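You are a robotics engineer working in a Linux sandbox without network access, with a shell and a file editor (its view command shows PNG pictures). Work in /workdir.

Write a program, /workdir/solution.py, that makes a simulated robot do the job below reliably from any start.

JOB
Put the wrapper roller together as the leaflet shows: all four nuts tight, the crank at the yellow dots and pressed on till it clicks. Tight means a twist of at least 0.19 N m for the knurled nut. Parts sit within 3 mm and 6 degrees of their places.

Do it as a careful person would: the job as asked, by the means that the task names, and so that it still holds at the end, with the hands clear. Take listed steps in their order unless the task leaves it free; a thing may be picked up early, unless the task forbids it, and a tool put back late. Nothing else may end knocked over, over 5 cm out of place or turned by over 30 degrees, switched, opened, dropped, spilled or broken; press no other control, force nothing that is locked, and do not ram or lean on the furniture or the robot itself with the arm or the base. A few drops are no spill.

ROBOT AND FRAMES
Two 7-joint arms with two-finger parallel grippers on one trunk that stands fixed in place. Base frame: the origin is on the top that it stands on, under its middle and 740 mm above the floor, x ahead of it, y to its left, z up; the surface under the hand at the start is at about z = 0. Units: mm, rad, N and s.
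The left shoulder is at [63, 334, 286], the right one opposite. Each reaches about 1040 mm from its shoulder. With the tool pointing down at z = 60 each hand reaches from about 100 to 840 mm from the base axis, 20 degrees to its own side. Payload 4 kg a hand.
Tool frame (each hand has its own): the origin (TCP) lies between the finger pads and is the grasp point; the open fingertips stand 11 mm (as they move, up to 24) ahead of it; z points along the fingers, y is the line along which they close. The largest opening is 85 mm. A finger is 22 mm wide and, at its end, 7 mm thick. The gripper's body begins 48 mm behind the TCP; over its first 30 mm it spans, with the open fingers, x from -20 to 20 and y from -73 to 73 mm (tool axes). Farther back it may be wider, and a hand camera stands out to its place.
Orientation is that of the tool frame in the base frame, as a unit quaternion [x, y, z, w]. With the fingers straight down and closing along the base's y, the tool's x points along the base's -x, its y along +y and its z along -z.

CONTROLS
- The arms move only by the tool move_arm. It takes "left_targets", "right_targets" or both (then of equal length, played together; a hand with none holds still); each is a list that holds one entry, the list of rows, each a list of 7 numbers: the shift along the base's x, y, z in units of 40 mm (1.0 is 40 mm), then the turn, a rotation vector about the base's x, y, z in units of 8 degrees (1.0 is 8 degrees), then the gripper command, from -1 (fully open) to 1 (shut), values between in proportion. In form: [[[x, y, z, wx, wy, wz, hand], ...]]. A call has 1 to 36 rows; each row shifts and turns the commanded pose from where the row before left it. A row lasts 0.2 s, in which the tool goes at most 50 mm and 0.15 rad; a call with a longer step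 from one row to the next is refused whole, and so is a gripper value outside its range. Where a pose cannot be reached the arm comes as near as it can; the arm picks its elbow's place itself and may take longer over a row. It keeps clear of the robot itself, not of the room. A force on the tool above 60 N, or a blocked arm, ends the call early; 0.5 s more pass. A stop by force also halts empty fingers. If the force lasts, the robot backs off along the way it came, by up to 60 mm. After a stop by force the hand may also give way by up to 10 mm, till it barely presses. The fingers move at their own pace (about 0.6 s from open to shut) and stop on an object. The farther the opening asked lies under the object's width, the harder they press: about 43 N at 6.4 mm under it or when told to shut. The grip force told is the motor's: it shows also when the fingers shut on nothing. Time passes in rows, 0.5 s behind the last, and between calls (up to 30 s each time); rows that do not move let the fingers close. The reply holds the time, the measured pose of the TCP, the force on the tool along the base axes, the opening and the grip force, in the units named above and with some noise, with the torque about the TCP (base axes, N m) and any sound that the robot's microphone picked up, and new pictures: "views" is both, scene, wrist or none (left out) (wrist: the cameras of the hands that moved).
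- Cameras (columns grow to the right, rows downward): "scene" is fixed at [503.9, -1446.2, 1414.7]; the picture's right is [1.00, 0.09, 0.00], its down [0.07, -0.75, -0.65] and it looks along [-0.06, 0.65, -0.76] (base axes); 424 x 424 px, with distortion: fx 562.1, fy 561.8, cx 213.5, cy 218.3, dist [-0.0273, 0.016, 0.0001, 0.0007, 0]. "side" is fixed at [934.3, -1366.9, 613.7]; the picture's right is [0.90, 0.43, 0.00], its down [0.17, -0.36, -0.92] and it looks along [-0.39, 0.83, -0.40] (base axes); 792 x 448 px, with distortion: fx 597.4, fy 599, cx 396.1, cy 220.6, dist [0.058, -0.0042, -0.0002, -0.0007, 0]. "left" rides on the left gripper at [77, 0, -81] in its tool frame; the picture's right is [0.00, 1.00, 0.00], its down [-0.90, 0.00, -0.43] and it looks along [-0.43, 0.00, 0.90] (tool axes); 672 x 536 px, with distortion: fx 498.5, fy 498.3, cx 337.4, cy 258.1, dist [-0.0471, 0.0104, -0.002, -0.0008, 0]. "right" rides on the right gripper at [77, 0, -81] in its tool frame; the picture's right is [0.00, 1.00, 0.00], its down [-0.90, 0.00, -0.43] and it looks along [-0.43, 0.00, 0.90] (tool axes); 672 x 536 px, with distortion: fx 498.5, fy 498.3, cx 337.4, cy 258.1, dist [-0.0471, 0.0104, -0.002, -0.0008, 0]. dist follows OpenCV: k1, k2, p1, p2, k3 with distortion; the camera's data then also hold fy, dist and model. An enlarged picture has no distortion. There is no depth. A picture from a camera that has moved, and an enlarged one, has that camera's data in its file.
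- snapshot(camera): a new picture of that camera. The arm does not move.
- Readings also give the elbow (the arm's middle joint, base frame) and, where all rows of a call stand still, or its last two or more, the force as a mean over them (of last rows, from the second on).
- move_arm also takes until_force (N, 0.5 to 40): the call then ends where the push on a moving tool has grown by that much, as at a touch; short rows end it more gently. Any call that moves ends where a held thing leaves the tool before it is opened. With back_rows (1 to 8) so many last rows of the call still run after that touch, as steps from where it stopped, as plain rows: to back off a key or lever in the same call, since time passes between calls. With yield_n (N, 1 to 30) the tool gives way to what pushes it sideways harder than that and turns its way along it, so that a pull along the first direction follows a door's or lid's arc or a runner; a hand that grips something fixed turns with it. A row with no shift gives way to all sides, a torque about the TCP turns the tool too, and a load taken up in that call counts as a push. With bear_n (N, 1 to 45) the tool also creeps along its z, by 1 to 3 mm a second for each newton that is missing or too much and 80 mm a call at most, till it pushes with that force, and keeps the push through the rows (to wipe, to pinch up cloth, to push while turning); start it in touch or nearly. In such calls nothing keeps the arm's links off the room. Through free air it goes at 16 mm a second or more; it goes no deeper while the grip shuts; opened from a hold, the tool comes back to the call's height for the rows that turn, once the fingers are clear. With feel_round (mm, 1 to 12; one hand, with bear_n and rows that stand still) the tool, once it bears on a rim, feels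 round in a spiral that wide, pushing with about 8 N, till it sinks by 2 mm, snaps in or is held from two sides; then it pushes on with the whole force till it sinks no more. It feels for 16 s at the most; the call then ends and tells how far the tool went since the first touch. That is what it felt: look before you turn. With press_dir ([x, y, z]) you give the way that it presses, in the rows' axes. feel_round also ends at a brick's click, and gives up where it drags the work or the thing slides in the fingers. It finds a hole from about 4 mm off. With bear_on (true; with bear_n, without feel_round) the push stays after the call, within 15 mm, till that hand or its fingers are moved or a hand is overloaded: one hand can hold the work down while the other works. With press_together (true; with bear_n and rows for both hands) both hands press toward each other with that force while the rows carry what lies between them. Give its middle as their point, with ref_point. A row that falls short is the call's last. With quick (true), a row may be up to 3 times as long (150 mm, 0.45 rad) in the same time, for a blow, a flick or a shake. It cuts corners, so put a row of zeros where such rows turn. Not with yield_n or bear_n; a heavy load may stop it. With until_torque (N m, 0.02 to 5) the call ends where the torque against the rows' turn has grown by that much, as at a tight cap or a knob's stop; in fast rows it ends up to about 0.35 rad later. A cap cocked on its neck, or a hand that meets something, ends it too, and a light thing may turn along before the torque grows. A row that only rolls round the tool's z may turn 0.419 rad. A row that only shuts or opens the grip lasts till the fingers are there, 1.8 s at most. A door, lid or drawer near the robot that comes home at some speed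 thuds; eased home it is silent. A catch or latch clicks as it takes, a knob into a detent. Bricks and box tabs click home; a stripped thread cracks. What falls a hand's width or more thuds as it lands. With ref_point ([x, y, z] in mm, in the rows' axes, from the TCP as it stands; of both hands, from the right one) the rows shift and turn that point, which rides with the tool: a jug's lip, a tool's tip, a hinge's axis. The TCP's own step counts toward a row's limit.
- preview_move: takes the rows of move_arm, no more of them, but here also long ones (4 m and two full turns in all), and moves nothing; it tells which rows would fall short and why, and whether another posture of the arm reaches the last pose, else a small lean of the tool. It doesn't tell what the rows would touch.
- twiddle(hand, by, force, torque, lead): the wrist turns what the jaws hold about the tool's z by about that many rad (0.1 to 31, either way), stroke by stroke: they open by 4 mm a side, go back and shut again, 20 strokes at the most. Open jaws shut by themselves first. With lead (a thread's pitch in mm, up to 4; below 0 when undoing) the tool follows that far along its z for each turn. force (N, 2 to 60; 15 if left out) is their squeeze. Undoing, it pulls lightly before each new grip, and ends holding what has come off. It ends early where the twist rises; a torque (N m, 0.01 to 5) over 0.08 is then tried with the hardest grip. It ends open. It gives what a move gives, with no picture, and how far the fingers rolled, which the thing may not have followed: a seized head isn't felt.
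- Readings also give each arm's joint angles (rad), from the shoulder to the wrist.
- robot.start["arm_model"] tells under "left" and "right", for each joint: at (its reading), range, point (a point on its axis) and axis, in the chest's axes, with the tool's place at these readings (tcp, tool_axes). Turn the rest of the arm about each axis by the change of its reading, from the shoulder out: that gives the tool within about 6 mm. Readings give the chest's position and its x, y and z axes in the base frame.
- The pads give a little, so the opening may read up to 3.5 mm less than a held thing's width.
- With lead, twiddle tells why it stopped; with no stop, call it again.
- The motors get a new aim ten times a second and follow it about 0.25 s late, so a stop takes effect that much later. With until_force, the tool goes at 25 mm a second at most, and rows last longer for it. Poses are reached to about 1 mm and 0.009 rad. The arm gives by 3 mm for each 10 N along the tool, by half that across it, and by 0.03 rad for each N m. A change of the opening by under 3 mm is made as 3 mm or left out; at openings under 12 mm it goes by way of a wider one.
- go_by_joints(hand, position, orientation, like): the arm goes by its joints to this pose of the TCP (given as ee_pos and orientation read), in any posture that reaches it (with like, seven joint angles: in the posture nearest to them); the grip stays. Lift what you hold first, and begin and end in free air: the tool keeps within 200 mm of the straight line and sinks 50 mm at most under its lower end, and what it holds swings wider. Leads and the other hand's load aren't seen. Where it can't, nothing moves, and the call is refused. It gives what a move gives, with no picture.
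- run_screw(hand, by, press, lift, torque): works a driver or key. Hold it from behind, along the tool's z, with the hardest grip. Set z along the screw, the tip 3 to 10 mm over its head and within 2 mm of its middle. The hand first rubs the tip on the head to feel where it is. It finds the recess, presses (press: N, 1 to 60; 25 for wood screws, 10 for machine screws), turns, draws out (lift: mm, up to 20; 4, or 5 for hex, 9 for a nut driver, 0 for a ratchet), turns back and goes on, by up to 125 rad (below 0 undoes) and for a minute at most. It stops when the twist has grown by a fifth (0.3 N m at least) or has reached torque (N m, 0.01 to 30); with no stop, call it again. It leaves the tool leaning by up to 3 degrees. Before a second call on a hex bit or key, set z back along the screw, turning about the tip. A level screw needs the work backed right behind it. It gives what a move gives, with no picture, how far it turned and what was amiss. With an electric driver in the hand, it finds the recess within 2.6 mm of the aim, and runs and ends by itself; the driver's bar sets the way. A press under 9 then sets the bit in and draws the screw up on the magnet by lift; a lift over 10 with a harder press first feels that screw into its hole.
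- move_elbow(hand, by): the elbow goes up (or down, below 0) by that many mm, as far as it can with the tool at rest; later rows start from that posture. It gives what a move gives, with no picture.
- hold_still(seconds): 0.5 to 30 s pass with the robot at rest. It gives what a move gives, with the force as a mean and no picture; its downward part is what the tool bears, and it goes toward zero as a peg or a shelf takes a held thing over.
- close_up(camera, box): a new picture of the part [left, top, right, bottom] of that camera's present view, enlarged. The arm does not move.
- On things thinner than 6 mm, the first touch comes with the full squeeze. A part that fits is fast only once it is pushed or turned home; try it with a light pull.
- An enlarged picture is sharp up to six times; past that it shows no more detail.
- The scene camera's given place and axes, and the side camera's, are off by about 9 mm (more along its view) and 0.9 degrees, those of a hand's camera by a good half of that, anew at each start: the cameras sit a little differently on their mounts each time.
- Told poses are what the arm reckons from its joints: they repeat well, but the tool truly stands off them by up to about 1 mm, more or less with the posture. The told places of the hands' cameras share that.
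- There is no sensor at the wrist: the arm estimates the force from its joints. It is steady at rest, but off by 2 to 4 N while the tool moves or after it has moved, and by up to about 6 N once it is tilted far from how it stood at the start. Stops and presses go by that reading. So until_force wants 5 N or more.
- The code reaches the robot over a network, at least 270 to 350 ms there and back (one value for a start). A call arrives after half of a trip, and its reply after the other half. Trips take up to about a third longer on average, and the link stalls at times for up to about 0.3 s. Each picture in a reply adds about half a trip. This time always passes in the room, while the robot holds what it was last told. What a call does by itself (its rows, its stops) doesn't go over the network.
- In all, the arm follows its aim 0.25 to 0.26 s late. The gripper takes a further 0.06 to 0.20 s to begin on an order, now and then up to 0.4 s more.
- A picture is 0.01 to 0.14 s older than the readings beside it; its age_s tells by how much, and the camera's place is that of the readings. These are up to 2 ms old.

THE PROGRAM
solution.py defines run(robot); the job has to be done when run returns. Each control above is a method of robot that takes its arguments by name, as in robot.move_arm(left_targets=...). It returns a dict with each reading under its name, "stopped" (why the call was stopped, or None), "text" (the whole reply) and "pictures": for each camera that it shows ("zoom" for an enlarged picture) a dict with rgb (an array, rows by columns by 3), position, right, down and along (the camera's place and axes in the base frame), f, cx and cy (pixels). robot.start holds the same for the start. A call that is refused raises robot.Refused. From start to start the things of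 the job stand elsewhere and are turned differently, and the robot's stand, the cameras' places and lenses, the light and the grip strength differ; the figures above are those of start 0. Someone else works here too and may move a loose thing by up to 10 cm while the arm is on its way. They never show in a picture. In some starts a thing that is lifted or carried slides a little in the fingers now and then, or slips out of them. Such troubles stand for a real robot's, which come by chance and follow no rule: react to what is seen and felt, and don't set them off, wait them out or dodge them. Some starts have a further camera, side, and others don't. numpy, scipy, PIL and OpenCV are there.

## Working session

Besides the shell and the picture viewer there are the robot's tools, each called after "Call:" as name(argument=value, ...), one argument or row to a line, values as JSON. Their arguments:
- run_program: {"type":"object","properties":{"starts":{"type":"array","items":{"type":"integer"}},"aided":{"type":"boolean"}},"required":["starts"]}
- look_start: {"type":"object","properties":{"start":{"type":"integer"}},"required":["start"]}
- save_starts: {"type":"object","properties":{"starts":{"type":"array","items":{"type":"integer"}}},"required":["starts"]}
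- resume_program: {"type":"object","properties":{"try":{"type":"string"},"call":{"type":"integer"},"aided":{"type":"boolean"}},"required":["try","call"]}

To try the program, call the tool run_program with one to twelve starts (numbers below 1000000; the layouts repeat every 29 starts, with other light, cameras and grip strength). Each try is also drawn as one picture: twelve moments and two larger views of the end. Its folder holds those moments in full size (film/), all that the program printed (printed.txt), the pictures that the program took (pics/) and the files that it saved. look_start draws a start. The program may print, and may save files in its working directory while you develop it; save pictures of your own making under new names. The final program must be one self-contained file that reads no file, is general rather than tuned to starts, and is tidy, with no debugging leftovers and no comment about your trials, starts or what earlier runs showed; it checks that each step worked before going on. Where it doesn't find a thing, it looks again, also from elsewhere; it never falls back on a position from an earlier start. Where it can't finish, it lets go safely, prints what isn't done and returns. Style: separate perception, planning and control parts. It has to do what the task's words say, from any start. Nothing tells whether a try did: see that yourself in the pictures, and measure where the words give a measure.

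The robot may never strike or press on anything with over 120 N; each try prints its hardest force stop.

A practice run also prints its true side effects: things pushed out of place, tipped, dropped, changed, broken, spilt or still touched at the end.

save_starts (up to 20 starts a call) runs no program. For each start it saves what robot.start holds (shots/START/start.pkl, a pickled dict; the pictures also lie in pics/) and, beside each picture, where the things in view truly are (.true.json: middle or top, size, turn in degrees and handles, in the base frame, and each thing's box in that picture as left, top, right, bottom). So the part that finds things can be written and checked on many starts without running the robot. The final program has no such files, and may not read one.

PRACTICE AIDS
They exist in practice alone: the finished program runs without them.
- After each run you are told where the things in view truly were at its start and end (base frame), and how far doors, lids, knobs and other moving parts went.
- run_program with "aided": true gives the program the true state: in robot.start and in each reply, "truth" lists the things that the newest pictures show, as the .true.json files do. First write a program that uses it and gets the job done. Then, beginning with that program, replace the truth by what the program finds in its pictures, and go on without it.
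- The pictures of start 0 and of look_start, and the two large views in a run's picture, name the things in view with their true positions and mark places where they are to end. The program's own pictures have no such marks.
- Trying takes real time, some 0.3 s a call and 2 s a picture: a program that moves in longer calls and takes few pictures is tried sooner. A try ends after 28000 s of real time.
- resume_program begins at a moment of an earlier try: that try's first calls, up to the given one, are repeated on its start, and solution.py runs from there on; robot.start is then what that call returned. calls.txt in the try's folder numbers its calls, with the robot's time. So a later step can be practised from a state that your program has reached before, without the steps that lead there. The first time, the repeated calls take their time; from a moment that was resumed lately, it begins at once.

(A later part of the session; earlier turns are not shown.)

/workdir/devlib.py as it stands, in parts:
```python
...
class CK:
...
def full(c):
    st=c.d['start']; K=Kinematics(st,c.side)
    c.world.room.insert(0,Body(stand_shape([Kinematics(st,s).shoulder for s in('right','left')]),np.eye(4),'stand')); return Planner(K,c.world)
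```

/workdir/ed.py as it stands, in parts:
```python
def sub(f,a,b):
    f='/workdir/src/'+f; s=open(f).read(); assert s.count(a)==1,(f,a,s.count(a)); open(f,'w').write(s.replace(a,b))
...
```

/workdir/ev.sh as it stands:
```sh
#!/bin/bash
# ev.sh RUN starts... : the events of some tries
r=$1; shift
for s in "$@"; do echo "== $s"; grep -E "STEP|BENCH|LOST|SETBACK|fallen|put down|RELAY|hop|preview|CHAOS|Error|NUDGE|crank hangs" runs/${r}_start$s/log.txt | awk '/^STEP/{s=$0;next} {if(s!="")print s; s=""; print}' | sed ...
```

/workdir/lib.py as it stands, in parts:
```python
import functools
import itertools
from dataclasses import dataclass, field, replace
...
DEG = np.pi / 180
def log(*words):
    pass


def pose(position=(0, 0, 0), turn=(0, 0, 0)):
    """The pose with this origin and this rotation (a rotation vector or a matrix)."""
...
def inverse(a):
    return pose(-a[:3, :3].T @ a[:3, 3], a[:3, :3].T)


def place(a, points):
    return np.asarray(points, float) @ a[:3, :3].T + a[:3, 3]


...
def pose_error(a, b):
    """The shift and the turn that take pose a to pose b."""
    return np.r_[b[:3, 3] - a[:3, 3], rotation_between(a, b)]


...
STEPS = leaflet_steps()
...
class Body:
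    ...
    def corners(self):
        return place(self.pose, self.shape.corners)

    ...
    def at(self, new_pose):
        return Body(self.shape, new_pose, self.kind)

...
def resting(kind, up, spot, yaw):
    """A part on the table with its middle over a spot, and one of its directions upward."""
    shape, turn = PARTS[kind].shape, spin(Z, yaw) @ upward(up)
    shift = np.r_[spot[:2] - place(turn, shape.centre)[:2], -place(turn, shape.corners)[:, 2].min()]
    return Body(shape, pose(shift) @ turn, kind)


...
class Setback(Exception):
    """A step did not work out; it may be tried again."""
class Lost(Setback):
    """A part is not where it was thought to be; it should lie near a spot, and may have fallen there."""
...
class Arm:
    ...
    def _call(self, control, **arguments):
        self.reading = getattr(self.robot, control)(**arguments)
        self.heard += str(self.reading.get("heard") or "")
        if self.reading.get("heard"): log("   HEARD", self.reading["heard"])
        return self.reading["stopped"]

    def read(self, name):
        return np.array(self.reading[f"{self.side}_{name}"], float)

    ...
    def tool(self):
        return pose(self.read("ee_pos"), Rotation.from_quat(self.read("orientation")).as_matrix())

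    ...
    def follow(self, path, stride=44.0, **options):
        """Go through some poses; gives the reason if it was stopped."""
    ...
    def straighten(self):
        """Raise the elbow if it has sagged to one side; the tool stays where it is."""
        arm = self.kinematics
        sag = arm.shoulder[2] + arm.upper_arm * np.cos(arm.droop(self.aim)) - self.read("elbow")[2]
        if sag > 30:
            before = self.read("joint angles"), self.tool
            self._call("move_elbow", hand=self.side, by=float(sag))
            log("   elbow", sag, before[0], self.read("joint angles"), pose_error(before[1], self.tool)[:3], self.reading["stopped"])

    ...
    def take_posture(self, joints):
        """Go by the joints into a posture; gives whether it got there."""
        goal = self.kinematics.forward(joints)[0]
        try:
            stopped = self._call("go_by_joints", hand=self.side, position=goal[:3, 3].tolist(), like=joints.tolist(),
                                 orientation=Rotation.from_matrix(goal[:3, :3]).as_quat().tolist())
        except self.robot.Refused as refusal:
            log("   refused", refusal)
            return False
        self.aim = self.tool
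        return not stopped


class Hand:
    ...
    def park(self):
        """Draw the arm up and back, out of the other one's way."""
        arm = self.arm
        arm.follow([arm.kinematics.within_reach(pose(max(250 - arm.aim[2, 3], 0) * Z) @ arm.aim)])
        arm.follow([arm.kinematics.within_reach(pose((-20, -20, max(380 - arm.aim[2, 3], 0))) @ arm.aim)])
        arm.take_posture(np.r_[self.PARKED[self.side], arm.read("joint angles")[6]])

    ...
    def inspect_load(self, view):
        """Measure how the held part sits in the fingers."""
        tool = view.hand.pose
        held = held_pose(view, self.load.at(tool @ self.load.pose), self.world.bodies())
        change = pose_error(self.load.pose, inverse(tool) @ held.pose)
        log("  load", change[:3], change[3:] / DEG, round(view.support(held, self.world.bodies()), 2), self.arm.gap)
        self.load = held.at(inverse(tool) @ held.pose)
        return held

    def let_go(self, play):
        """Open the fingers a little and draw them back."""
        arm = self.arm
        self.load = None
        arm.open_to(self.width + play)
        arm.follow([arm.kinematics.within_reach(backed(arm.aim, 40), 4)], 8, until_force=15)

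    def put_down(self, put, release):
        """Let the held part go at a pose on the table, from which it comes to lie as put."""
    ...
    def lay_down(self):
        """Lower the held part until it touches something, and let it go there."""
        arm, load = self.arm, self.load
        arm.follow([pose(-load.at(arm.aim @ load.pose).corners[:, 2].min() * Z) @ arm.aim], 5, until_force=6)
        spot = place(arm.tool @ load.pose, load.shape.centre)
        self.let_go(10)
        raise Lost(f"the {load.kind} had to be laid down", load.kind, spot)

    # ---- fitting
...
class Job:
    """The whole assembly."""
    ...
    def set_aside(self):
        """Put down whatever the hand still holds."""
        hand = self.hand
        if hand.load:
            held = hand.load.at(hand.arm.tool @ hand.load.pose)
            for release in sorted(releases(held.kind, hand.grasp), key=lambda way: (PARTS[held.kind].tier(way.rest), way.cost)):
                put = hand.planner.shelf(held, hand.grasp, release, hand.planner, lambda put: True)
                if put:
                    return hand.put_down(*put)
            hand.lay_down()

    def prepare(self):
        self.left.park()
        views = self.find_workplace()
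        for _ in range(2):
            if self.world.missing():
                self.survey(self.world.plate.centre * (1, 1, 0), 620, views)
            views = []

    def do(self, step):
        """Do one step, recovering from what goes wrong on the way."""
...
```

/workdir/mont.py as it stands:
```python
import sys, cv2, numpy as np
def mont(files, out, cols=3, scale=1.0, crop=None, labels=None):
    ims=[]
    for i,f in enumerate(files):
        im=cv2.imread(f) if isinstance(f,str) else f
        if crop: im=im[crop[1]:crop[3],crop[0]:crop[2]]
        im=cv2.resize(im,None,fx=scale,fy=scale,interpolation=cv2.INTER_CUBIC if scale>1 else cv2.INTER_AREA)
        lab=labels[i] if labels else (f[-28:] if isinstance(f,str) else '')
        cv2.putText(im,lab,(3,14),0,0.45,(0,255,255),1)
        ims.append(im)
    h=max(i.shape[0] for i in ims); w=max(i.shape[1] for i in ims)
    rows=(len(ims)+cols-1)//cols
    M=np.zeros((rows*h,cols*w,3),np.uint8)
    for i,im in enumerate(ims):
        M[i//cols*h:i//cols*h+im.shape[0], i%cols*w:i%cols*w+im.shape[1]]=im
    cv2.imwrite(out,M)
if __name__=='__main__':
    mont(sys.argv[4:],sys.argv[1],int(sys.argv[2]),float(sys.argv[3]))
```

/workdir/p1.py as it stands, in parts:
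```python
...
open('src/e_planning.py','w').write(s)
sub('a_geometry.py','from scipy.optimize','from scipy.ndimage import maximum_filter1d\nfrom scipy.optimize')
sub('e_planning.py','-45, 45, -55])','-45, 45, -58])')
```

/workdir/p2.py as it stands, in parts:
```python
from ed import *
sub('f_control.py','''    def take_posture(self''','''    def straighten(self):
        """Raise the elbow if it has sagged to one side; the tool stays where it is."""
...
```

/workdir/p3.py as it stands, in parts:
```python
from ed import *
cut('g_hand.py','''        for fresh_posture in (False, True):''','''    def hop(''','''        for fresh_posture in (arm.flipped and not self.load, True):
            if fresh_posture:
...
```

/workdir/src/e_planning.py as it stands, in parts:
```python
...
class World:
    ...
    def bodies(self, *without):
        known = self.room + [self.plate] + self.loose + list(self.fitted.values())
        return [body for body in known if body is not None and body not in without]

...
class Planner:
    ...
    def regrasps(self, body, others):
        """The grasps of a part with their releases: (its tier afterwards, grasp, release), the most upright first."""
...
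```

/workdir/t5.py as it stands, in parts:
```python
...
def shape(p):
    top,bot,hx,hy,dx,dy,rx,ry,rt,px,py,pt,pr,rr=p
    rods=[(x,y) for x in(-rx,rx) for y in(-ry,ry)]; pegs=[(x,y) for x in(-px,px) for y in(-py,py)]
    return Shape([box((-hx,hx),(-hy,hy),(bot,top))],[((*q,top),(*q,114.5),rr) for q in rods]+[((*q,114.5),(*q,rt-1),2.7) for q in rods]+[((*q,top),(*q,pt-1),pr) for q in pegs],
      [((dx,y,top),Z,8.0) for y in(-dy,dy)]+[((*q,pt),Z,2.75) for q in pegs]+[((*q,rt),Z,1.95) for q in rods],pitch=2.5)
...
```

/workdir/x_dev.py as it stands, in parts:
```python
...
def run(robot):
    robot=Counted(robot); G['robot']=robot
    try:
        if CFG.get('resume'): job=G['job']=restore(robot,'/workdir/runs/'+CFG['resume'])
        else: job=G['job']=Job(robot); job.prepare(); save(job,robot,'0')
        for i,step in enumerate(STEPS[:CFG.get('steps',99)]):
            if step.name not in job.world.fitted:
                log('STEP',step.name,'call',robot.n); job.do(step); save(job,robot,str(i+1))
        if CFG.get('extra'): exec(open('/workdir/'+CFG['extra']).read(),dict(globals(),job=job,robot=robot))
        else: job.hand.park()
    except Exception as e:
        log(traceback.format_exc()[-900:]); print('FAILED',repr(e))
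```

```bash
cd /workdir && cat t15.py && cat e_drop.py && cat devlib.py
```

```text
from devlib import *
import sys,time
def case(seed):
    rng=np.random.default_rng(seed); i=int(rng.choice([0,1,2,3,5,6,8,9,10,11,12,13,14,15,16])); step=STEPS[i]; kind=step.kind
    s=int(rng.choice([0,1,2,3,4,5,6,7,9,10,11,13,20,21])); K,W=truth_world(s); P=Planner(K,W)
    for t in STEPS[:i+1]:
        c=[b for b in W.loose if b.kind==t.kind]
        if c: W.loose.remove(c[0])
        if t is not step: W.fitted[t.name]=Body(PARTS[t.kind].shape,W.plate.pose@t.seat,t.kind)
    tiers=PARTS[kind].tiers
    while True:
        tier=tiers[rng.integers(len(tiers))]; up=tier[rng.integers(len(tier))]; x,y=rng.uniform(-160,160),rng.uniform(-130,230)
        b=resting(kind,up,place(W.plate.pose,(x,y,0)),rng.uniform(0,6.3))
        if abs(x)<100 and abs(y)<78: b=b.at(pose((0,0,14.6))@b.pose)
        elif abs(x)<80 and abs(y-165)<58: b=b.at(pose((0,0,8.3))@b.pose)
        if clearance(b,W.bodies())>0 and all(o.gap_to(b)>0 for o in W.bodies()): break
    W.loose.append(b); return s,step,P,W,b,(round(x),round(y)),up
if __name__=='__main__':
  for seed in range(int(sys.argv[1]),int(sys.argv[2])):
    s,step,P,W,b,xy,up=case(seed); t0=time.time(); o=W.bodies(b)
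    r='direct' if P.direct(b,step,o) else 'regrasp' if next(P.regrasps(b,o),None) else 'blocker' if P.blockers(b) else 'FAIL'
    print(seed,r,step.name,xy,up.round(1),round(time.time()-t0),flush=True)
rng=np.random.default_rng(START); w=job.world; h=job.right; P=h.planner
kinds=CFG['drop_kinds']; k0=START%len(kinds)
for n in range(CFG['drops']):
    kind=kinds[(k0+n)%len(kinds)]; step=next(s for s in STEPS if s.kind==kind)
    try:
        c=[(g.cost,i,b,g) for i,b in enumerate(w.loose) if b.kind==kind for g in itertools.islice(filter(None,(P.usable(b,g,w.bodies(b)) for g in P.grasps(b))),1)]
        if not c: log('BENCH no',kind); continue
        _,_,b,g=min(c); log('BENCH',n,kind,'call',robot.n); h.pick(b,g)
        held=h.load.at(h.arm.tool@h.load.pose); spots=[p for p in itertools.islice(P.free_spots(held,P),12) if place(inverse(w.plate.pose),p)[1]>-130 and abs(place(inverse(w.plate.pose),p)[0])<300] or [next(P.free_spots(held,P))]
        for _ in range(200):
            tool=tool_pose(spots[rng.integers(min(3,len(spots)))],rng.uniform(0,6.3),rng.uniform(-0.9,0.9))@spin(X,rng.uniform(-0.9,0.9))
            tool[2,3]+=rng.uniform(10,40)+60*(kind=='nut')-min(h.load.at(tool@h.load.pose).corners[:,2].min(),hand_at(tool,85).corners[:,2].min())
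            if -0.5>tool[2,2]>-0.75 and P.effort(tool)<0.3 and P.room_for(tool,85,w.bodies(),h.load)>15 and h.travel(tool): break
        spot=place(h.arm.tool@h.load.pose,h.load.shape.centre); h.load=None; h.arm.open_to(85); clue=Lost('dropped',kind,spot)
    except Lost as lost: log('LOST',lost); clue=lost
    except Setback as e: log('SETBACK',e); clue=None
    for _ in range(10):
        try:
            job.set_aside()
            if clue:
                lost,clue=clue,None; job.search(lost,step)
                log('  TRUTH',[(t['centre']) for t in robot.truth if NAME.get(t['name'])==kind])
                if kind in w.missing(): log('BENCH NOT FOUND'); job.hunt(step)
            bad=[b for b in w.loose if b.kind==kind and (tilt_of(b)>0.1 or b.corners[:,2].min()>3)]
            if not bad: log('BENCH DONE' if kind not in w.missing() else 'BENCH FAIL missing',kind); break
            plan=P.relay(bad[0],step,P)
            if not plan: save(job,robot,'b%d'%robot.n); log('BENCH FAIL no plan',kind); break
            log('  RELAY w',plan[0].width,'to',plan[1][0].pose[2,:3],'tip',norm(rotation_between(plan[1][1],plan[1][0].pose))/DEG)
            h.pick(bad[0],plan[0]); h.put_down(*plan[1])
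            b=w.loose.pop(); clue=Lost('check',kind,b.centre)
        except Lost as lost: log('LOST',lost); clue=lost
        except Setback as e: log('SETBACK',e)
    else: log('BENCH FAIL loop',kind)
import json,cv2,pickle,numpy as np
from lib import *
np.set_printoptions(precision=2,suppress=True,linewidth=170)
def loadpic(f):
    d=json.load(open(f[:-4]+'.json')); d['rgb']=cv2.imread(f)[:,:,::-1].copy(); return d
def draw(view,bodies,img=None,s=1,col=(0,255,0),blockers=()):
    if img is None: img=cv2.resize(view.rgb[:,:,::-1].copy(),None,fx=s,fy=s,interpolation=cv2.INTER_CUBIC)
    for b in bodies:
        _,px,_=view.trace(b,blockers)
        for x,y in (px+.5)*s-.5:
            img[int(round(y)),int(round(x))]=col
    return img
import glob
from mont import mont
def survey(r):
    d=pickle.load(open(glob.glob(f'runs/{r}/survey.pkl')[0],'rb'))
    vs=[View(s['pic'],d['err'],Body(finger_shape(85),s['tool'])) for s in d['shots']]
    return d,vs,Body(PLATE,d['plate'],'plate')
RUNS=['011_start10','012_start2','012_start25','012_start28','013_start0','013_start5','013_start13','013_start6','013_start20']
TRUTH=pickle.load(open('/workdir/truth.pkl','rb'))
NAME={'side frame':'frame','bridge bar':'bar','bearing block':'block','dough ramp':'ramp','knurled nut':'nut','crank':'crank','drive roller':'drive roller','pressure roller':'pressure roller'}
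def truth_bodies(s):
    out=[]
    for t in TRUTH[s%29]:
        k=NAME[t['name']]
        if k in('crank','drive roller','pressure roller'): continue
        out.append(Body(PARTS[k].shape,pose((*t['centre'][:2],0),(0,0,t['yaw']*DEG)),k))
    return out
def crop(view,body,size=160,others=(),pad=1.5):
    c=view.project(body.centre); r=body.shape.radius*view.scale(body.centre)*pad; s=size/(2*r)
    A=np.array([[s,0,size/2-s*c[0]],[0,s,size/2-s*c[1]]])
    im=cv2.warpAffine(view.rgb[:,:,::-1].copy(),A,(size,size),flags=cv2.INTER_CUBIC)
    for b,col in [(body,(0,255,0))]+[(o,(255,0,255)) for o in others]:
        for x,y in view.trace(b)[1]@A[:,:2].T+A[:,2]:
            if 0<=x<size-1 and 0<=y<size-1: im[int(round(y)),int(round(x))]=col
    return im
def truth_world(s):
    st=pickle.load(open(f'/workdir/shots/{s}/start.pkl','rb')); K=Kinematics(st,'right')
    stand=Body(stand_shape([K.shoulder,Kinematics(st,'left').shoulder]),np.eye(4),'stand')
    R={NAME[t['name']]:t for t in TRUTH[s]}; a,b=np.array(R['drive roller']['centre']),np.array(R['pressure roller']['centre'])
    c=place(spin(Z,45*DEG),(a+b)/2); u=round((c[0]-25)/50)*50+25; v=round((c[1]-167-30)/50)*50+30
    plate=Body(PLATE,spin(Z,-45*DEG)@pose((u,v,0)),'plate'); yaw=spin(Z,(R['drive roller']['yaw']-90)*DEG)
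    room=[stand,Body(CRADLE,pose((*((a+b)/2)[:2],0))@yaw,'cradle'),Body(LEAFLET,plate.pose@pose((0,255,0)),'leaflet'),Body(WALL,plate.pose@pose((0,255,0)),'wall')]
    loose=truth_bodies(s)+[Body(PARTS[k].shape,pose(R[k]['centre'])@yaw,k) for k in ('drive roller','pressure roller')]
    return K,World(room,plate,loose)
SH={'plate':PLATE,'cradle':CRADLE,'leaflet':LEAFLET,'wall':WALL,**{k:p.shape for k,p in PARTS.items()}}
class CK:
    def __init__(s,path,side='right'):
        s.d=d=pickle.load(open('/workdir/runs/'+path,'rb')); s.dir='/workdir/runs/'+path.split('/')[0]; s.side=side
        s.err=d['hands'][side]['err']; dec=lambda e:e and Body(SH[e[0]],e[1],e[0])
        s.world=World([dec(e) for e in d['room']],dec(d['plate']),[dec(e) for e in d['loose']],{k:dec(e) for k,e in d['fitted'].items()})
        s.mount=inverse(Arm(type('R',(),{'start':d['start']}),side).tool)@told_camera(d['start']['pictures'][side]); s.load=dec(d['hands'][side]['load']); s.grey=d['grey']
    def view(s,n,gap=85):
        pic=loadpic(n if isinstance(n,str) else f'{s.dir}/pics/{n:03d}_{s.side}.png'); return View(pic,s.err,Body(finger_shape(gap),told_camera(pic)@inverse(s.mount)))
def full(c):
    st=c.d['start']; K=Kinematics(st,c.side)
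    c.world.room.insert(0,Body(stand_shape([Kinematics(st,s).shoulder for s in('right','left')]),np.eye(4),'stand')); return Planner(K,c.world)
```

```bash
cd /workdir && cat src/d_finding.py
```

```text
def plate_grey(views, plate):
    """The plate's colour, against which all other colours are judged."""
    return np.median(np.vstack([v.rgb[v.silhouette(plate) & ~v.silhouette(v.hand)] for v in views]), 0)


def paint_mask(view, paint, grey):
    """The pixels that have one of the parts' colours."""
    hue, depth, light = cv2.cvtColor(view.smooth / grey.astype(np.float32), cv2.COLOR_RGB2HSV).transpose(2, 0, 1)
    if paint == "red":
        return ((hue < 14) | (hue > 345)) & (depth > 0.35)
    if paint == "brass":
        return (hue > 28) & (hue < 72) & ((depth > 0.56) | (hue > 46) & (depth > 0.24) & (light > 1.2))
    if paint == "wood":
        return (hue > 28) & (hue < 42) & (depth > 0.27) & (depth < 0.58)
    if paint == "blue":
        return (hue > 195) & (hue < 245) & (depth > 0.3)
    size = int((30 if paint == "black" else 13) * view.scale(view.cast(view.middle, 0)[0])) | 1
    window = cv2.getStructuringElement(cv2.MORPH_RECT if paint == "black" else cv2.MORPH_ELLIPSE, (size, size))
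    around = cv2.morphologyEx(light, cv2.MORPH_CLOSE, window)
    return (depth < 0.3) & (light < np.maximum(0.72 * around, 0.85 * (paint == "black")))


def upward(up):
    """The turn that brings a direction to the top."""
    return pose(turn=Rotation.align_vectors([Z], [up])[0].as_matrix())


def resting(kind, up, spot, yaw):
    """A part on the table with its middle over a spot, and one of its directions upward."""
    shape, turn = PARTS[kind].shape, spin(Z, yaw) @ upward(up)
    shift = np.r_[spot[:2] - place(turn, shape.centre)[:2], -place(turn, shape.corners)[:, 2].min()]
    return Body(shape, pose(shift) @ turn, kind)


def faintness(body):
    """How much less of its outline a part shows as it lies: a nut on its rim is as dark as its shadow."""
    return 0.1 * (1 - abs(body.pose[2, 2])) if body.kind == "nut" else 0.0


def tilt_of(body):
    """How far a part would have to be tipped to lie as it is laid out."""
    return min(np.arccos(np.clip((body.pose @ inverse(turn))[2, 2], -1, 1)) for turn in PARTS[body.kind].turns)


def slide(view, guesses, spread, tolerance):
    """Slide the outlines of some bodies over the picture, up to spread mm; gives them best first."""
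    scale = view.scale(guesses[0].centre)
    stride = max(1, int(round(tolerance * scale)))
    shifts = np.arange(-int(spread * scale / stride), int(spread * scale / stride) + 1) * stride
    maps = np.array([cv2.dilate(m, np.ones((2 * stride - 1,) * 2)) for m in view.edge_maps])
    maps = np.pad(maps - 0.6 * maps.mean(0), ((0, 0), (1, 1), (1, 1)))
    found = []
    for body in guesses:
        _, pixels, normals = view.trace(body, everywhere=True)
        keep = slice(None, None, len(pixels) // 120 + 1)
        which = direction_bins(normals[keep])
        columns, rows = (np.clip(np.round(pixels[keep, i, None] + shifts).astype(int) + 1, 0, view.size[i] + 1)
                         for i in (0, 1))
        scores = maps[which[:, None, None], rows[:, :, None], columns[:, None]].mean(0)
        row, column = np.unravel_index(scores.argmax(), scores.shape)
        spot = view.cast(view.project(body.centre) + shifts[[column, row]], body.centre[2])[0]
        found.append((-scores.max(), len(found), body.at(pose(spot - body.centre) @ body.pose)))
    return [body for _, _, body in sorted(found)]


def best_fit(view, guesses, spread, blockers, leeway=ON_TABLE):
    """The best of some guesses, slid over the picture and refined: (support, body)."""
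    tolerance = min(0.065 * guesses[0].shape.radius, 5)
    fits = [refine([view], guess, leeway, 2 * tolerance + 1, blockers, rounds=5)
            for guess in slide(view, guesses, spread, tolerance)[:4]]
    return max(((view.support(fit, blockers), fit) for fit in fits), key=lambda pair: pair[0])


def stray_paint(view, kind, grey, known):
    """Where a view shows a part's paint, and which pixels lie clear of some known bodies."""
    free = np.ones(view.rgb.shape[:2], np.uint8)
    for body in [view.hand] + known:
        free[view.silhouette(body)] = 0
    return paint_mask(view, PARTS[kind].paint, grey), cv2.erode(free, np.ones((5, 5))) > 0


def find_parts(view, kind, rests, grey, known, allowed):
    """Parts of one kind that a view shows on the table beside the known bodies, at spots that a test allows."""
    part = PARTS[kind]
    painted, free = stray_paint(view, kind, grey, known)
    left = (painted & free).astype(np.float32)
    blur = 0.5 * part.patch * view.scale(view.cast(view.middle, 0)[0])
    found = []
    for _ in range(25):
        _, peak, _, pixel = cv2.minMaxLoc(cv2.GaussianBlur(left, (0, 0), blur))
        if peak < 0.3:
            break
        cv2.circle(left, pixel, int(2.5 * blur), 0, -1)
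        fits = []
        for up in rests:
            symmetry = sum(turn[2, 2] > 0.99 for turn in part.turns) if abs(up[2]) > 0.99 else 1
            guesses = [resting(kind, up, np.zeros(3), yaw) for yaw in np.arange(0, 2 * np.pi / symmetry, 7.5 * DEG)]
            spot = view.cast(pixel, place(guesses[0].pose, part.mark)[2])[0]
            if allowed(spot):
                guesses = [guess.at(pose(spot - place(guess.pose, part.mark)) @ guess.pose) for guess in guesses]
                fits.append(best_fit(view, guesses, part.spread, known))
        support, body = max(fits, key=lambda pair: pair[0], default=(0, None))
        if body and support + faintness(body) > part.proof[0] and view.sight(body, known) > 0.7 and not any(body.overlaps(b) for b in known + found):
            inside = view.silhouette(body) & free
            if np.sum(painted & inside) > part.proof[1] * np.sum(inside):
                found.append(body)
                left[cv2.dilate(inside.astype(np.uint8), np.ones((7, 7))) > 0] = 0
    return found


def joint_fit(views, guess, known, reach):
    """A body fitted freely to several views: (support, body)."""
    body = refine(views, guess, np.r_[[reach] * 3, [reach / guess.shape.radius] * 3], reach, known, rounds=8)
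    sights = np.array([view.sight(body, known) for view in views])
    supports = np.array([view.support(body, known) for view in views])
    return float(sights @ supports / max(sights.sum(), 0.5 * len(views))), body


def paint_points(views, kind, grey, known, centre, count):
    """Points in the room round a centre where several views show a part's paint, each with its best view."""
    part = PARTS[kind]
    pitch = min(part.patch / 2, 6)
    side = np.arange(-140, 141, pitch)
    points = np.stack(np.meshgrid(side + centre[0], side + centre[1], np.arange(5, ROD_TOP, pitch)), -1).reshape(-1, 3)
    alike = [body for body in known if body.kind in PARTS and PARTS[body.kind].paint == part.paint]
    votes = []
    for view in views:
        painted, free = stray_paint(view, kind, grey, alike)
        density = cv2.GaussianBlur((painted & free).astype(np.float32), (0, 0), 0.5 * part.patch * view.scale(centre))
        pixels = view.project(points)
        columns, rows = np.clip(np.round(pixels).astype(int), 0, view.size - 1).T
        votes.append(density[rows, columns] * view.contains(pixels))
    votes = np.array(votes)
    scores = np.sort(votes, 0)[-2:].prod(0) * (0.3 + votes.min(0))
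    likely = np.flatnonzero(scores > 0.01)
    likely = likely[np.argsort(-scores[likely])][:20000]
    likely = likely[np.min([body.distance(points[likely]) for body in known], 0) > 1]
    for _ in range(count):
        if len(likely):
            best = likely[0]
            yield points[best], views[votes[:, best].argmax()]
            likely = likely[norm(points[likely] - points[best]) > 1.2 * part.patch + 6]


def attitudes(kind):
    """Turns that cover all the ways in which a part may lie."""
    part = PARTS[kind]
    count = 130 if part.spindle is None else 50 + 8 * int(part.shape.radius)
    height, angle = 1 - (2 * np.arange(count) + 1) / count, np.arange(count) * np.pi * (3 - np.sqrt(5))
    ups = np.c_[np.sqrt(1 - height ** 2) * np.cos(angle), np.sqrt(1 - height ** 2) * np.sin(angle), height]
    if part.spindle is not None:
        return [inverse(upward(up)) @ upward(part.spindle) for up in ups]
    return [spin(Z, yaw) @ upward(up) for up in [*ups, *part.rests] for yaw in np.arange(0, 360, 18) * DEG]


def look_alikes(body):
    """A part in the same place but turned by quarter turns, as far as it then fills much the same room."""
    mark, turns = PARTS[body.kind].mark, [pose(turn=turn) for turn in Rotation.create_group("O").as_matrix()]
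    if body.kind == "nut":
        turns = [upward(-Z)] + [inverse(upward(way)) for way in RIM]
    turned = [body.at(body.pose @ pose(mark) @ turn @ pose(-mark)) for turn in turns]
    return [other for other in turned if body.distance(other.corners).max() < 0.4 * body.shape.radius]


def oddness(body, known):
    """By how many mm a part would have to be sunk into what bears it, or to float above it."""
    solids = [Body(SLAB, other.pose) if other.shape is PLATE else other for other in known]
    bottom = body.corners[:, 2].min()
    sunk = -min([bottom] + [body.gap_to(other, 0.0) for other in solids])
    afloat = min([bottom] + [body.gap_to(other, 8.0) for other in known])
    return max(sunk, min(afloat, 5.0))


def find_fallen(views, kind, grey, known, centre, guesses):
    """A part that lies in any way near a centre, or as one of some guesses has it; None if it is not seen."""
    part, turns = PARTS[kind], attitudes(kind)
    fits = [(0.0, None)]

    def consider(guess, reach):
        support, body = joint_fit(views, joint_fit(views, guess, known, reach)[1], known, 2)
        fits.append((support + faintness(body) - 0.08 * max(oddness(body, known) - 1.2, 0), body))
        fits.sort(key=lambda pair: -pair[0])

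    for guess in guesses:
        consider(guess, 3)
    for point, view in paint_points(views, kind, grey, known, centre, int(np.clip(8000 / len(turns), 3, 20))):
        if fits[0][0] > part.proof[0] + 0.05:
            break
        bodies = [Body(part.shape, pose(point - place(turn, part.mark)) @ turn, kind) for turn in turns]
        bodies = [body for body in bodies if body.corners[:, 2].min() > -0.3 * part.spread - 8]
        tolerance = min(0.12 * part.shape.radius, 6)
        for body in slide(view, bodies, 0.7 * part.spread, tolerance)[:len(turns) // 100 + 3]:
            ray = unit(body.centre - view.eye) * part.spread
            shifted = [body.at(pose(share * ray) @ body.pose) for share in np.linspace(-0.8, 0.8, 9)]
            consider(max(shifted, key=lambda guess: sum(other.evidence(guess, body) for other in views)), 1.5 * tolerance)
    for _, body in fits[:2]:
        for guess in look_alikes(body) if body else []:
            consider(guess, 0.15 * part.shape.radius)
    score, body = fits[0]
    log("  fallen", kind, round(score, 2), body and body.centre, body and body.pose[2, :3])
    return settled(body) if score > 0.9 * part.proof[0] else None


def settled(body):
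    """A part's measured pose, tidied: a round part turned its usual way up, one on the table laid flat."""
    part = PARTS[body.kind]
    if part.spindle is not None:
        options = [body.pose @ spin(part.spindle, angle) for angle in np.arange(360) * DEG]
        body = body.at(max(options, key=lambda option: option[2, :3] @ (Z if part.spindle[0] else X)))
    up = max(part.rests, key=lambda up: body.pose[2, :3] @ up)
    flat = resting(body.kind, up, body.centre, heading(body.pose @ inverse(upward(up))))
    return flat if norm(flat.corners - body.corners).max() < 3 else body


def find_leaflet(views, plate):
    """The leaflet on its stand behind the plate."""
    guesses = [Body(LEAFLET, plate.pose @ pose((x, LEAFLET_Y, 0)), "leaflet") for x in range(-120, 121, 8)]
    views = sorted(views, key=lambda view: -view.sight(guesses[len(guesses) // 2]))[:4]

    def evidence(body):
        return sum(view.pulls(body, 4 * view.scale(body.centre))[3].sum() for view in views)

    return refine(views, max(guesses, key=evidence), reach=8)


def find_rollers(view, plate, grey):
    """The cradle and the rollers in it, as far as a view shows them."""
    guesses = [Body(CRADLE, plate.pose @ pose((0, CRADLE_Y, 0)) @ spin(Z, yaw * DEG), "cradle") for yaw in range(-12, 13, 3)]
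    support, cradle = best_fit(view, guesses, 60, [])
    berths = [cradle.pose @ pose((0, y * CRADLE_PITCH / 2, CRADLE_AXIS)) @ turn for y in (-1, 1) for turn in HALF_TURN]
    found = [cradle]
    for kind in ("drive roller", "pressure roller"):
        painted = paint_mask(view, PARTS[kind].paint, grey)
        gears = [painted[view.silhouette(Body(GEAR, berth))] for berth in berths]
        shares = [gear.mean() if len(gear) else 0 for gear in gears]
        guess = Body(PARTS[kind].shape, berths[int(np.argmax(shares))], kind)
        found.append(refine([view], guess, np.array([5, 1, 1e-3, 1e-5, 1e-5, 0.01]), 5, [cradle], guess.pose[:3, :3]))
        if max(shares) < 0.25 or view.support(found[-1], [cradle]) < PARTS[kind].proof[0]:
            found.pop()
    return found if support > 0.4 else []


def sighted(view, body, blockers):
    """A loose part where a view shows it, near where it was thought to be; None if it is not there."""
    for guesses, spread in (([body], 0), ([body.at(nudged(body.pose, np.r_[np.zeros(5), a * DEG], body.centre))
                                           for a in range(-15, 16, 5)], 12)):
        support, seen = best_fit(view, guesses, spread, blockers)
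        if support + faintness(seen) > 0.7 * PARTS[body.kind].proof[0]:
            return seen
    return None


def held_pose(view, expected, blockers):
    """A held part as a view shows it. It can slide and swing between the pads, but hardly across them."""
    tool = view.hand.pose
    pads = place(tool, 14 * Z)

    def fitted(guess):
        fit = refine([view], guess, np.array([0.7, 0.7, 2, 0.012, 0.08, 0.012]), 2.5, blockers, tool[:3, :3], 8, pads)
        return view.support(fit, blockers), fit

    support, held = fitted(expected)
    slid = [expected.at(nudged(expected.pose, np.r_[tool[:3, :3] @ (x, 0, z), angle * DEG * tool[:3, 1]], pads))
            for x, z, angle in itertools.product(range(-9, 10, 3), range(-6, 13, 3), range(-21, 22, 7))]
    slid.sort(key=lambda guess: -view.evidence(guess, expected))
    rival_support, rival = max(map(fitted, slid[:5]), key=lambda pair: pair[0])
    if rival_support > support + 0.1: log("   rival", round(support, 2), round(rival_support, 2), pose_error(held.pose, rival.pose))
    return rival if rival_support > support + 0.12 else held


def seat_in_view(view, world, step, held):
    """A step's seat as this view shows its guides."""
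    blockers = world.bodies() + [held]
    plate = refine([view], world.plate, np.array([1, 1, 0.7, 0.002, 0.002, 0.004]), 1.5,
                   [body for body in blockers if body is not world.plate])
    shift = plate.pose @ inverse(world.plate.pose)
    errors = []
    for name in step.guides:
        known = world.fitted[name]
        guide = refine([view], known.at(shift @ known.pose), np.array([1, 1, 0.3, 0.005, 0.005, 0.02]), 1.5,
                       [body for body in blockers if body is not known])
        errors.append(place(inverse(plate.pose), guide.pose[:3, 3]) - next(s for s in STEPS if s.name == name).seat[:3, 3])
        log("   guide", errors[-1], rotation_between(known.pose, guide.pose) / DEG, round(view.support(guide, [b for b in blockers if b is not known]), 2))
    log("   plate", plate.pose[:3, 3] - world.plate.pose[:3, 3], rotation_between(world.plate.pose, plate.pose) / DEG,
        round(view.support(plate, [b for b in blockers if b is not world.plate]), 2))
    return plate.pose @ pose(np.mean(errors, 0) * (1, 1, 0) if errors else np.zeros(3)) @ step.seat


def misplacement(body, seat):
    """How far a part is from a seat, as the shift of its middle and the tilt (or turn) that matters."""
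    part = PARTS[body.kind]
    shift = body.centre - place(seat, part.shape.centre)
    if part.spindle is not None:
        return shift, np.arccos(np.clip(body.pose[:3, :3] @ part.spindle @ seat[:3, :3] @ part.spindle, -1, 1))
    if body.kind == "crank":
        return (body.pose - seat)[:3, 3], np.arccos(np.clip(body.pose[:3, 0] @ seat[:3, 0], -1, 1))
    return shift, min(norm(rotation_between(body.pose, seat @ turn)) for turn in part.turns)


def hanging_crank(view, seat, blockers):
    """The crank on its shaft, swung as a view shows it."""
    guesses = [Body(PARTS["crank"].shape, seat @ spin(X, angle * DEG), "crank") for angle in range(-45, 46, 5)]
    fits = [refine([view], guess, np.array([2, 0.5, 0.3, 0.1, 0.005, 0.005]), 3, blockers, seat[:3, :3], 6, seat[:3, 3])
            for guess in guesses]
    return max(fits, key=lambda fit: view.support(fit, blockers))


def covered(view, spots, blockers):
    """On which spots of the table a view would have shown a part."""
    inside = view.contains(view.project(spots), 45) & (unit(view.eye - spots)[:, 2] > 0.65)
    for offset in (0 * Z, (20, 0, 5), (-20, 0, 5), (0, 20, 5), (0, -20, 5), (0, 0, FRAME_HEIGHT)):
        inside &= view.shows(spots + offset + Z, blockers if offset[2] == 0 else ())
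    return inside
```

```bash
cd /workdir && cp -r src src_v4 && cat > /tmp/e1.py <<'EOF'
from ed import *
sub('f_control.py','''        self.reading = getattr(self.robot, control)(**arguments)
''','''        try:
            self.reading = getattr(self.robot, control)(**arguments)
        except self.robot.Refused as refusal:
            raise Setback(f"{control} was refused: {refusal}")
''')
sub('f_control.py','''        except self.robot.Refused as refusal:
            log("   refused", refusal)
            return False
        self.aim = self.tool''','''        except Setback:
            log("   refused")
            return False
        self.aim = self.tool''')
sub('f_control.py','''            before = self.read("joint angles"), self.tool
''','''''')
sub('f_control.py','''log("   elbow", sag, before[0], self.read("joint angles"), pose_error(before[1], self.tool)[:3], self.reading["stopped"])''','''log("   elbow", sag, self.read("joint angles"), self.reading["stopped"])''')
sub('g_hand.py','''        change = pose_error(self.load.pose, inverse(tool) @ held.pose)
        log("  load", change[:3], change[3:] / DEG, round''','''        log("  load", pose_error(self.load.pose, inverse(tool) @ held.pose) / [1, 1, 1, DEG, DEG, DEG], round''')
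s=open('src/h_job.py').read()
s+='''
    def stand_down(self):
        """Put down whatever is still held, and take the hand clear of the work."""
        for action in (self.set_aside, self.set_down, self.hand.clear_off, self.hand.park):
            with contextlib.suppress(Setback):
                action()


def run(robot):
    job = Job(robot)
    try:
        job.prepare()
        for step in STEPS:
            job.do(step)
    except Setback as reason:
        print(f"Stopped: {reason}.")
    finally:
        job.stand_down()
        undone = [step.name for step in STEPS if step.name not in job.world.fitted]
        print(f"Not done: {', '.join(undone)}." if undone else "The wrapper roller is put together.")
'''
s=s.replace('''        for action in (self.set_aside, self.set_down, self.hand.clear_off, self.hand.park):
''','''        for action in (self.set_aside, self.hand.lay_down, self.hand.clear_off, self.hand.park):
''')
s=s.replace('''                    return hand.put_down(*put)
            hand.lay_down()
''','''                    return hand.put_down(*put)
        hand.lay_down()
''')
open('src/h_job.py','w').write(s)
sub('g_hand.py','''        """Lower the held part until it touches something, and let it go there."""
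        arm, load = self.arm, self.load
        arm.follow([pose(-load.at(arm.aim @ load.pose).corners[:, 2].min() * Z) @ arm.aim], 5, until_force=6)
        spot = place(arm.tool @ load.pose, load.shape.centre)
        self.let_go(10)
        raise Lost(f"the {load.kind} had to be laid down", load.kind, spot)
''','''        """Lower the held part, if there is one, until it touches something, and let it go there."""
        arm, load = self.arm, self.load
        if load:
            arm.follow([pose(-load.at(arm.aim @ load.pose).corners[:, 2].min() * Z) @ arm.aim], 5, until_force=6)
            spot = place(arm.tool @ load.pose, load.shape.centre)
            self.let_go(10)
            raise Lost(f"the {load.kind} had to be laid down", load.kind, spot)
''')
sub('a_geometry.py','import functools\n','import contextlib\nimport functools\n')
EOF
cp /tmp/e1.py ./e_tmp.py && python3 e_tmp.py && cat > build.py <<'EOF'
import glob,sys,re,ast
src=''.join(open(f).read() for f in sorted(glob.glob('/workdir/src/*.py')))
open('/workdir/lib.py','w').write(src)
def stripped(src):
    def is_log(n): return isinstance(n,ast.Expr) and isinstance(n.value,ast.Call) and getattr(n.value.func,'id','')=='log'
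    drop=set()
    for n in ast.walk(ast.parse(src)):
        if is_log(n) or isinstance(n,ast.If) and not n.orelse and all(map(is_log,n.body)): drop|=set(range(n.lineno,n.end_lineno+1))
        if isinstance(n,ast.FunctionDef) and n.name=='log': drop|=set(range(n.lineno,n.end_lineno+3))
    out=''.join(l for i,l in enumerate(src.splitlines(True),1) if i not in drop); ast.parse(out); assert 'log(' not in out
    return out
if len(sys.argv)>1:
    open('/workdir/solution.py','w').write(stripped(src) if sys.argv[1]=='final' else src+'\n\n'+open(sys.argv[1]).read())
open('/workdir/final_preview.py','w').write(stripped(src))
EOF
python3 - <<'EOF'
s=open('/workdir/x_dev.py').read()
s=s.replace("        else: job.hand.park()\n","        else: job.stand_down()\n").replace("print('FAILED',repr(e))","print('FAILED',repr(e)); G['job'].stand_down()")
open('/workdir/x_dev.py','w').write(s)
EOF
python3 build.py x_dev.py && wc -l final_preview.py && python3 -m pyflakes final_preview.py; awk 'length>125' final_preview.py | wc -l; cat ed.py
```

```text
2314 final_preview.py
8
def sub(f,a,b):
    f='/workdir/src/'+f; s=open(f).read(); assert s.count(a)==1,(f,a,s.count(a)); open(f,'w').write(s.replace(a,b))
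def cut(f,a,b,new):
    f='/workdir/src/'+f; s=open(f).read(); assert s.count(a)==1,(f,a,s.count(a)); i=s.index(a); j=s.index(b,i+1) if b else len(s); open(f,'w').write(s[:i]+new+s[j:])
python3.13: No module named pyflakes
```

Call:
resume_program(
  try="033_start19",
  call=509,
)

```text
start 19: the program ran to its end; ended at 1427 s after 236 calls; force stops 0; side effects: none; picture: runs/035_start19/film.png
truly, at the start (base frame, mm): side frame middle [230.0, -209.0, 44.0], turned -42.0 degrees; bridge bar middle [102.0, -61.0, 6.0], turned 102.0 degrees; bearing block middle [228.0, -87.0, 17.0], turned 84.0 degrees; bearing block middle [305.0, -152.0, 17.0], turned -165.0 degrees; dough ramp middle [346.0, -18.0, 29.0], turned 150.0 degrees; side frame middle [329.0, -414.0, 44.0], turned -40.0 degrees; bridge bar middle [388.0, -513.0, 6.0], turned 110.0 degrees; bearing block middle [562.0, -427.0, 17.0], turned 78.0 degrees; bearing block middle [804.0, -294.0, 17.0], turned 64.0 degrees; dough ramp middle [501.0, -564.0, 29.0], turned -115.0 degrees; drive roller middle [526.0, -218.0, 29.0], turned 46.0 degrees; pressure roller middle [567.0, -161.0, 29.0], turned 46.0 degrees; knurled nut middle [135.0, -218.0, 7.0], turned 146.0 degrees; knurled nut middle [128.0, -154.0, 7.0], turned -91.0 degrees; knurled nut middle [652.0, -441.0, 7.0], turned 110.0 degrees; knurled nut middle [573.0, -489.0, 7.0], turned 51.0 degrees
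truly, at the end (base frame, mm): side frame middle [453.0, -339.0, 58.0], turned -45.0 degrees; bridge bar middle [453.0, -339.0, 109.0], turned -45.0 degrees; bearing block middle [332.0, -219.0, 86.0], turned -45.0 degrees; bearing block middle [454.0, -339.0, 53.0], turned 135.0 degrees; dough ramp middle [346.0, -18.0, 29.0], turned 150.0 degrees; side frame middle [333.0, -219.0, 58.0], turned -45.0 degrees; bridge bar middle [333.0, -219.0, 109.0], turned -45.0 degrees; bearing block middle [333.0, -219.0, 53.0], turned 135.0 degrees; bearing block middle [453.0, -339.0, 86.0], turned 135.0 degrees; dough ramp middle [501.0, -564.0, 29.0], turned -115.0 degrees; drive roller middle [398.0, -284.0, 62.0], turned 45.0 degrees; pressure roller middle [390.0, -276.0, 95.0], turned 45.0 degrees; knurled nut middle [135.0, -218.0, 7.0], turned 146.0 degrees; knurled nut middle [128.0, -154.0, 7.0], turned -91.0 degrees; knurled nut middle [652.0, -441.0, 7.0], turned 110.0 degrees; knurled nut middle [573.0, -489.0, 7.0], turned 51.0 degrees
```

```bash
cd /workdir && N=30 ./ev.sh 035 19; cp cfg_bench.json cfg.json
```

```text
== 19
STEP dotted bar call 509
 fallen bar 0.82 [ 370.97 -512.54 10.17] [-1. -0.01 -0. ]
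 RELAY bar right [ 395.32 -544.88 6. ]
 put down bar [ 395.32 -544.88 6. ] [ 0. 0. -1.] False [ 0.01 -1.2 0.65]
LOST the bar was left to find its rest
 fallen bar 0.78 [ 396.78 -535.67 10. ] [-1. 0.01 0. ]
 RELAY bar right [ 345.86 -495.35 6. ]
 put down bar [ 345.86 -495.35 6. ] [ 0. 0. -1.] False [ 1.43 -0.17 1.45]
LOST the bar was left to find its rest
 fallen bar 0.79 [ 353.68 -489.68 10.9 ] [-1. -0.01 0. ]
 RELAY bar right [ 395.32 -544.88 6. ]
 put down bar [ 395.32 -544.88 6. ] [ 0. 0. -1.] False [1.55 0.42 2.71]
LOST the bar was left to find its rest
 fallen bar 0.81 [ 397.36 -535.7 10.08] [ 1. -0. -0.01]
 RELAY bar right [ 345.86 -495.35 6. ]
 put down bar [ 345.86 -495.35 6. ] [ 0. 0. -1.] False [2.2 0.8 2.98]
LOST the bar was left to find its rest
 fallen bar 0.83 [ 355.32 -487.86 10.02] [-1. 0. -0.01]
 RELAY bar right [ 395.32 -544.88 6. ]
 put down bar [ 395.32 -544.88 6. ] [ 0. 0. -1.] False [2.32 2.04 3.18]
LOST the bar was left to find its rest
 fallen bar 0.9 [ 401.74 -528.85 7. ] [-0.01 0.01 -1. ]
```

```bash
cd /workdir && sed -n 1,60p runs/035_start19/log.txt | cut -c1-170 | head -32; ls runs/035_start19/pics | head -20; ls runs/035_start19/*.pkl
```

```text
STEP dotted bar call 509
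survey 687 ['bar']
survey 563 []
  fallen bar 0.82 [ 370.97 -512.54   10.17] [-1.   -0.01 -0.  ]
  examined [ -81.05 -172.69  -99.37] 101.9
  RELAY bar right [ 395.32 -544.88    6.  ]
  pick bar [ 370.37 -512.5     9.  ] off [-0.6   0.04 -0.  ] -0.02 support 0.9 lean 10
  gap 12.0 29.6 [-0.6 -0.7 -1.3]
   elbow 39.2 [-0.99  1.07  0.25  1.47 -0.78  1.53 -1.87] None
  load [-0.69 -0.23  0.76  0.02 -0.69  0.04] 0.91 12.0
  put down bar [ 395.32 -544.88    6.  ] [ 0.  0. -1.] False [ 0.01 -1.2   0.65]
LOST the bar was left to find its rest
== CHECKPOINT e549 call 549 t 1030.2 real 31
  fallen bar 0.78 [ 396.78 -535.67   10.  ] [-1.    0.01  0.  ]
  examined [ -55.23 -195.82  -99.37] 103.27
  RELAY bar right [ 345.86 -495.35    6.  ]
  pick bar [ 396.61 -535.81    9.  ] off [-0.16 -0.14 -0.  ] 0.12 support 0.94 lean 10
  gap 12.0 30.1 [-0.4  0.4 -1.1]
  load [-0.31 -0.21  0.65  0.04 -0.94 -0.11] 0.92 12.0
  put down bar [ 345.86 -495.35    6.  ] [ 0.  0. -1.] False [ 1.43 -0.17  1.45]
LOST the bar was left to find its rest
== CHECKPOINT e584 call 584 t 1100.0 real 65
  fallen bar 0.79 [ 353.68 -489.68   10.9 ] [-1.   -0.01  0.  ]
  examined [ -98.34 -149.83  -99.37] 118.28
  RELAY bar right [ 395.32 -544.88    6.  ]
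  pick bar [ 353.25 -489.59    9.  ] off [-0.43  0.09 -0.  ] 0.0 support 0.85 lean 10
  gap 12.0 34.4 [ 0.7 -1.2 -1.7]
  load [-0.42 -0.23  1.83 -0.01 -0.89 -0.01] 0.92 12.0
  put down bar [ 395.32 -544.88    6.  ] [ 0.  0. -1.] False [1.55 0.42 2.71]
LOST the bar was left to find its rest
== CHECKPOINT e618 call 618 t 1174.3 real 100
  fallen bar 0.81 [ 397.36 -535.7    10.08] [ 1.   -0.   -0.01]
569_right.json
569_right.png
573_right.json
573_right.png
577_right.json
577_right.png
581_right.json
581_right.png
586_right.json
586_right.png
601_right.json
601_right.png
611_right.json
611_right.png
615_right.json
615_right.png
619_right.json
619_right.png
625_right.json
625_right.png
runs/035_start19/ck_10.pkl
runs/035_start19/ck_e549.pkl
runs/035_start19/ck_e584.pkl
runs/035_start19/ck_e618.pkl
runs/035_start19/ck_e656.pkl
runs/035_start19/ck_e692.pkl
```

```bash
cd /workdir && awk '$1>=540 && $1<=550' runs/035_start19/trace.txt | cut -c1-200; awk '$1>=540 && $1<=551' runs/035_start19/calls.txt | cut -c1-120; python3 - <<'EOF'
from devlib import *
c=CK('035_start19/ck_e549.pkl'); P=full(c); W=c.world
b=resting('bar',-X,np.array([370,-512,0.]),0.3)
for t,g,r in itertools.islice(P.regrasps(b,W.bodies()),5):
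    print(t,g.width,'tool in part: pos',g.tool[:3,3],'x',g.tool[:3,0],'y',g.tool[:3,1],'z',g.tool[:3,2],'top',r.top,'h',round(r.height,1),'rest',r.rest)
EOF
```

```text
541 move_arm 1016.6 [381.0, -589.5, 55.8] [-0.719, 1.155, 0.73, 1.494, -1.028, 1.778, -1.588] 12.0 28.7 [-0.1, 2.4, -0.9] None
542 move_arm 1017.9 [381.5, -592.5, 53.8] [-0.759, 1.157, 0.679, 1.478, -1.016, 1.766, -1.689] 12.0 29.4 [1.1, 1.1, -0.5] None
543 move_elbow 1019.9 [381.5, -592.3, 53.6] [-0.986, 1.068, 0.253, 1.468, -0.777, 1.531, -1.874] 12.0 28.7 [1.2, 2.3, -0.7] None
544 hold_still 1021.2 [381.6, -592.1, 53.5] [-0.984, 1.068, 0.255, 1.468, -0.777, 1.531, -1.874] 12.0 29.0 [1.3, 2.5, -0.9] None
546 move_arm 1024.3 [390.0, -565.3, 41.5] [-0.944, 1.068, 0.243, 1.532, -0.798, 1.471, -1.861] 12.0 29.5 [0.0, 0.6, -2.1] None
547 move_arm 1026.3 [390.1, -566.2, 33.9] [-0.946, 1.084, 0.243, 1.527, -0.801, 1.463, -1.854] 12.0 29.0 [0.7, 1.3, -0.7] None
548 move_arm 1027.7 [390.1, -566.0, 33.9] [-0.946, 1.084, 0.243, 1.527, -0.801, 1.463, -1.854] 22.3 0.1 [0.8, 1.3, -0.1] None
549 move_arm 1030.2 [379.5, -596.5, 57.4] [-0.984, 1.07, 0.264, 1.445, -0.768, 1.555, -1.887] 22.3 0.0 [0.8, 2.1, -1.4] None
550 move_arm 1035.9 [379.7, -596.1, 176.1] [-0.967, 0.86, 0.293, 1.435, -0.735, 1.728, -2.014] 22.3 0.0 [1.1, 1.6, -0.7] None
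540 1008.4 s preview_move
541 1016.6 s move_arm
542 1017.9 s move_arm
543 1019.9 s move_elbow
544 1021.2 s hold_still
545 1021.7 s snapshot
546 1024.3 s move_arm
547 1026.3 s move_arm
548 1027.7 s move_arm
549 1030.2 s move_arm
550 1035.9 s move_arm
551 1036.5 s preview_move
0 12.0 tool in part: pos [-25.04  -2.04   6.  ] x [ 0.17 -0.98  0.  ] y [ 0. -0. -1.] z [ 0.98  0.17 -0.  ] top [-0.58 -0.1  -0.81] h 3.7 rest [-0. -0. -1.]
0 12.0 tool in part: pos [-25.04  -2.04   6.  ] x [ 0.17 -0.98  0.  ] y [ 0. -0. -1.] z [ 0.98  0.17 -0.  ] top [-0.58 -0.1   0.81] h 3.7 rest [0. 0. 1.]
0 12.0 tool in part: pos [-25.04 -27.04   6.  ] x [ 0.17 -0.98  0.  ] y [ 0. -0. -1.] z [ 0.98  0.17 -0.  ] top [-0.54 -0.09 -0.84] h 2.8 rest [-0. -0. -1.]
0 12.0 tool in part: pos [-25.04 -27.04   6.  ] x [ 0.17 -0.98  0.  ] y [ 0. -0. -1.] z [ 0.98  0.17 -0.  ] top [-0.54 -0.09  0.84] h 2.8 rest [0. 0. 1.]
0 12.0 tool in part: pos [-25.04   2.04   6.  ] x [-0.17 -0.98  0.  ] y [ 0. -0. -1.] z [ 0.98 -0.17 -0.  ] top [-0.58  0.1  -0.81] h 3.7 rest [-0. -0. -1.]
```

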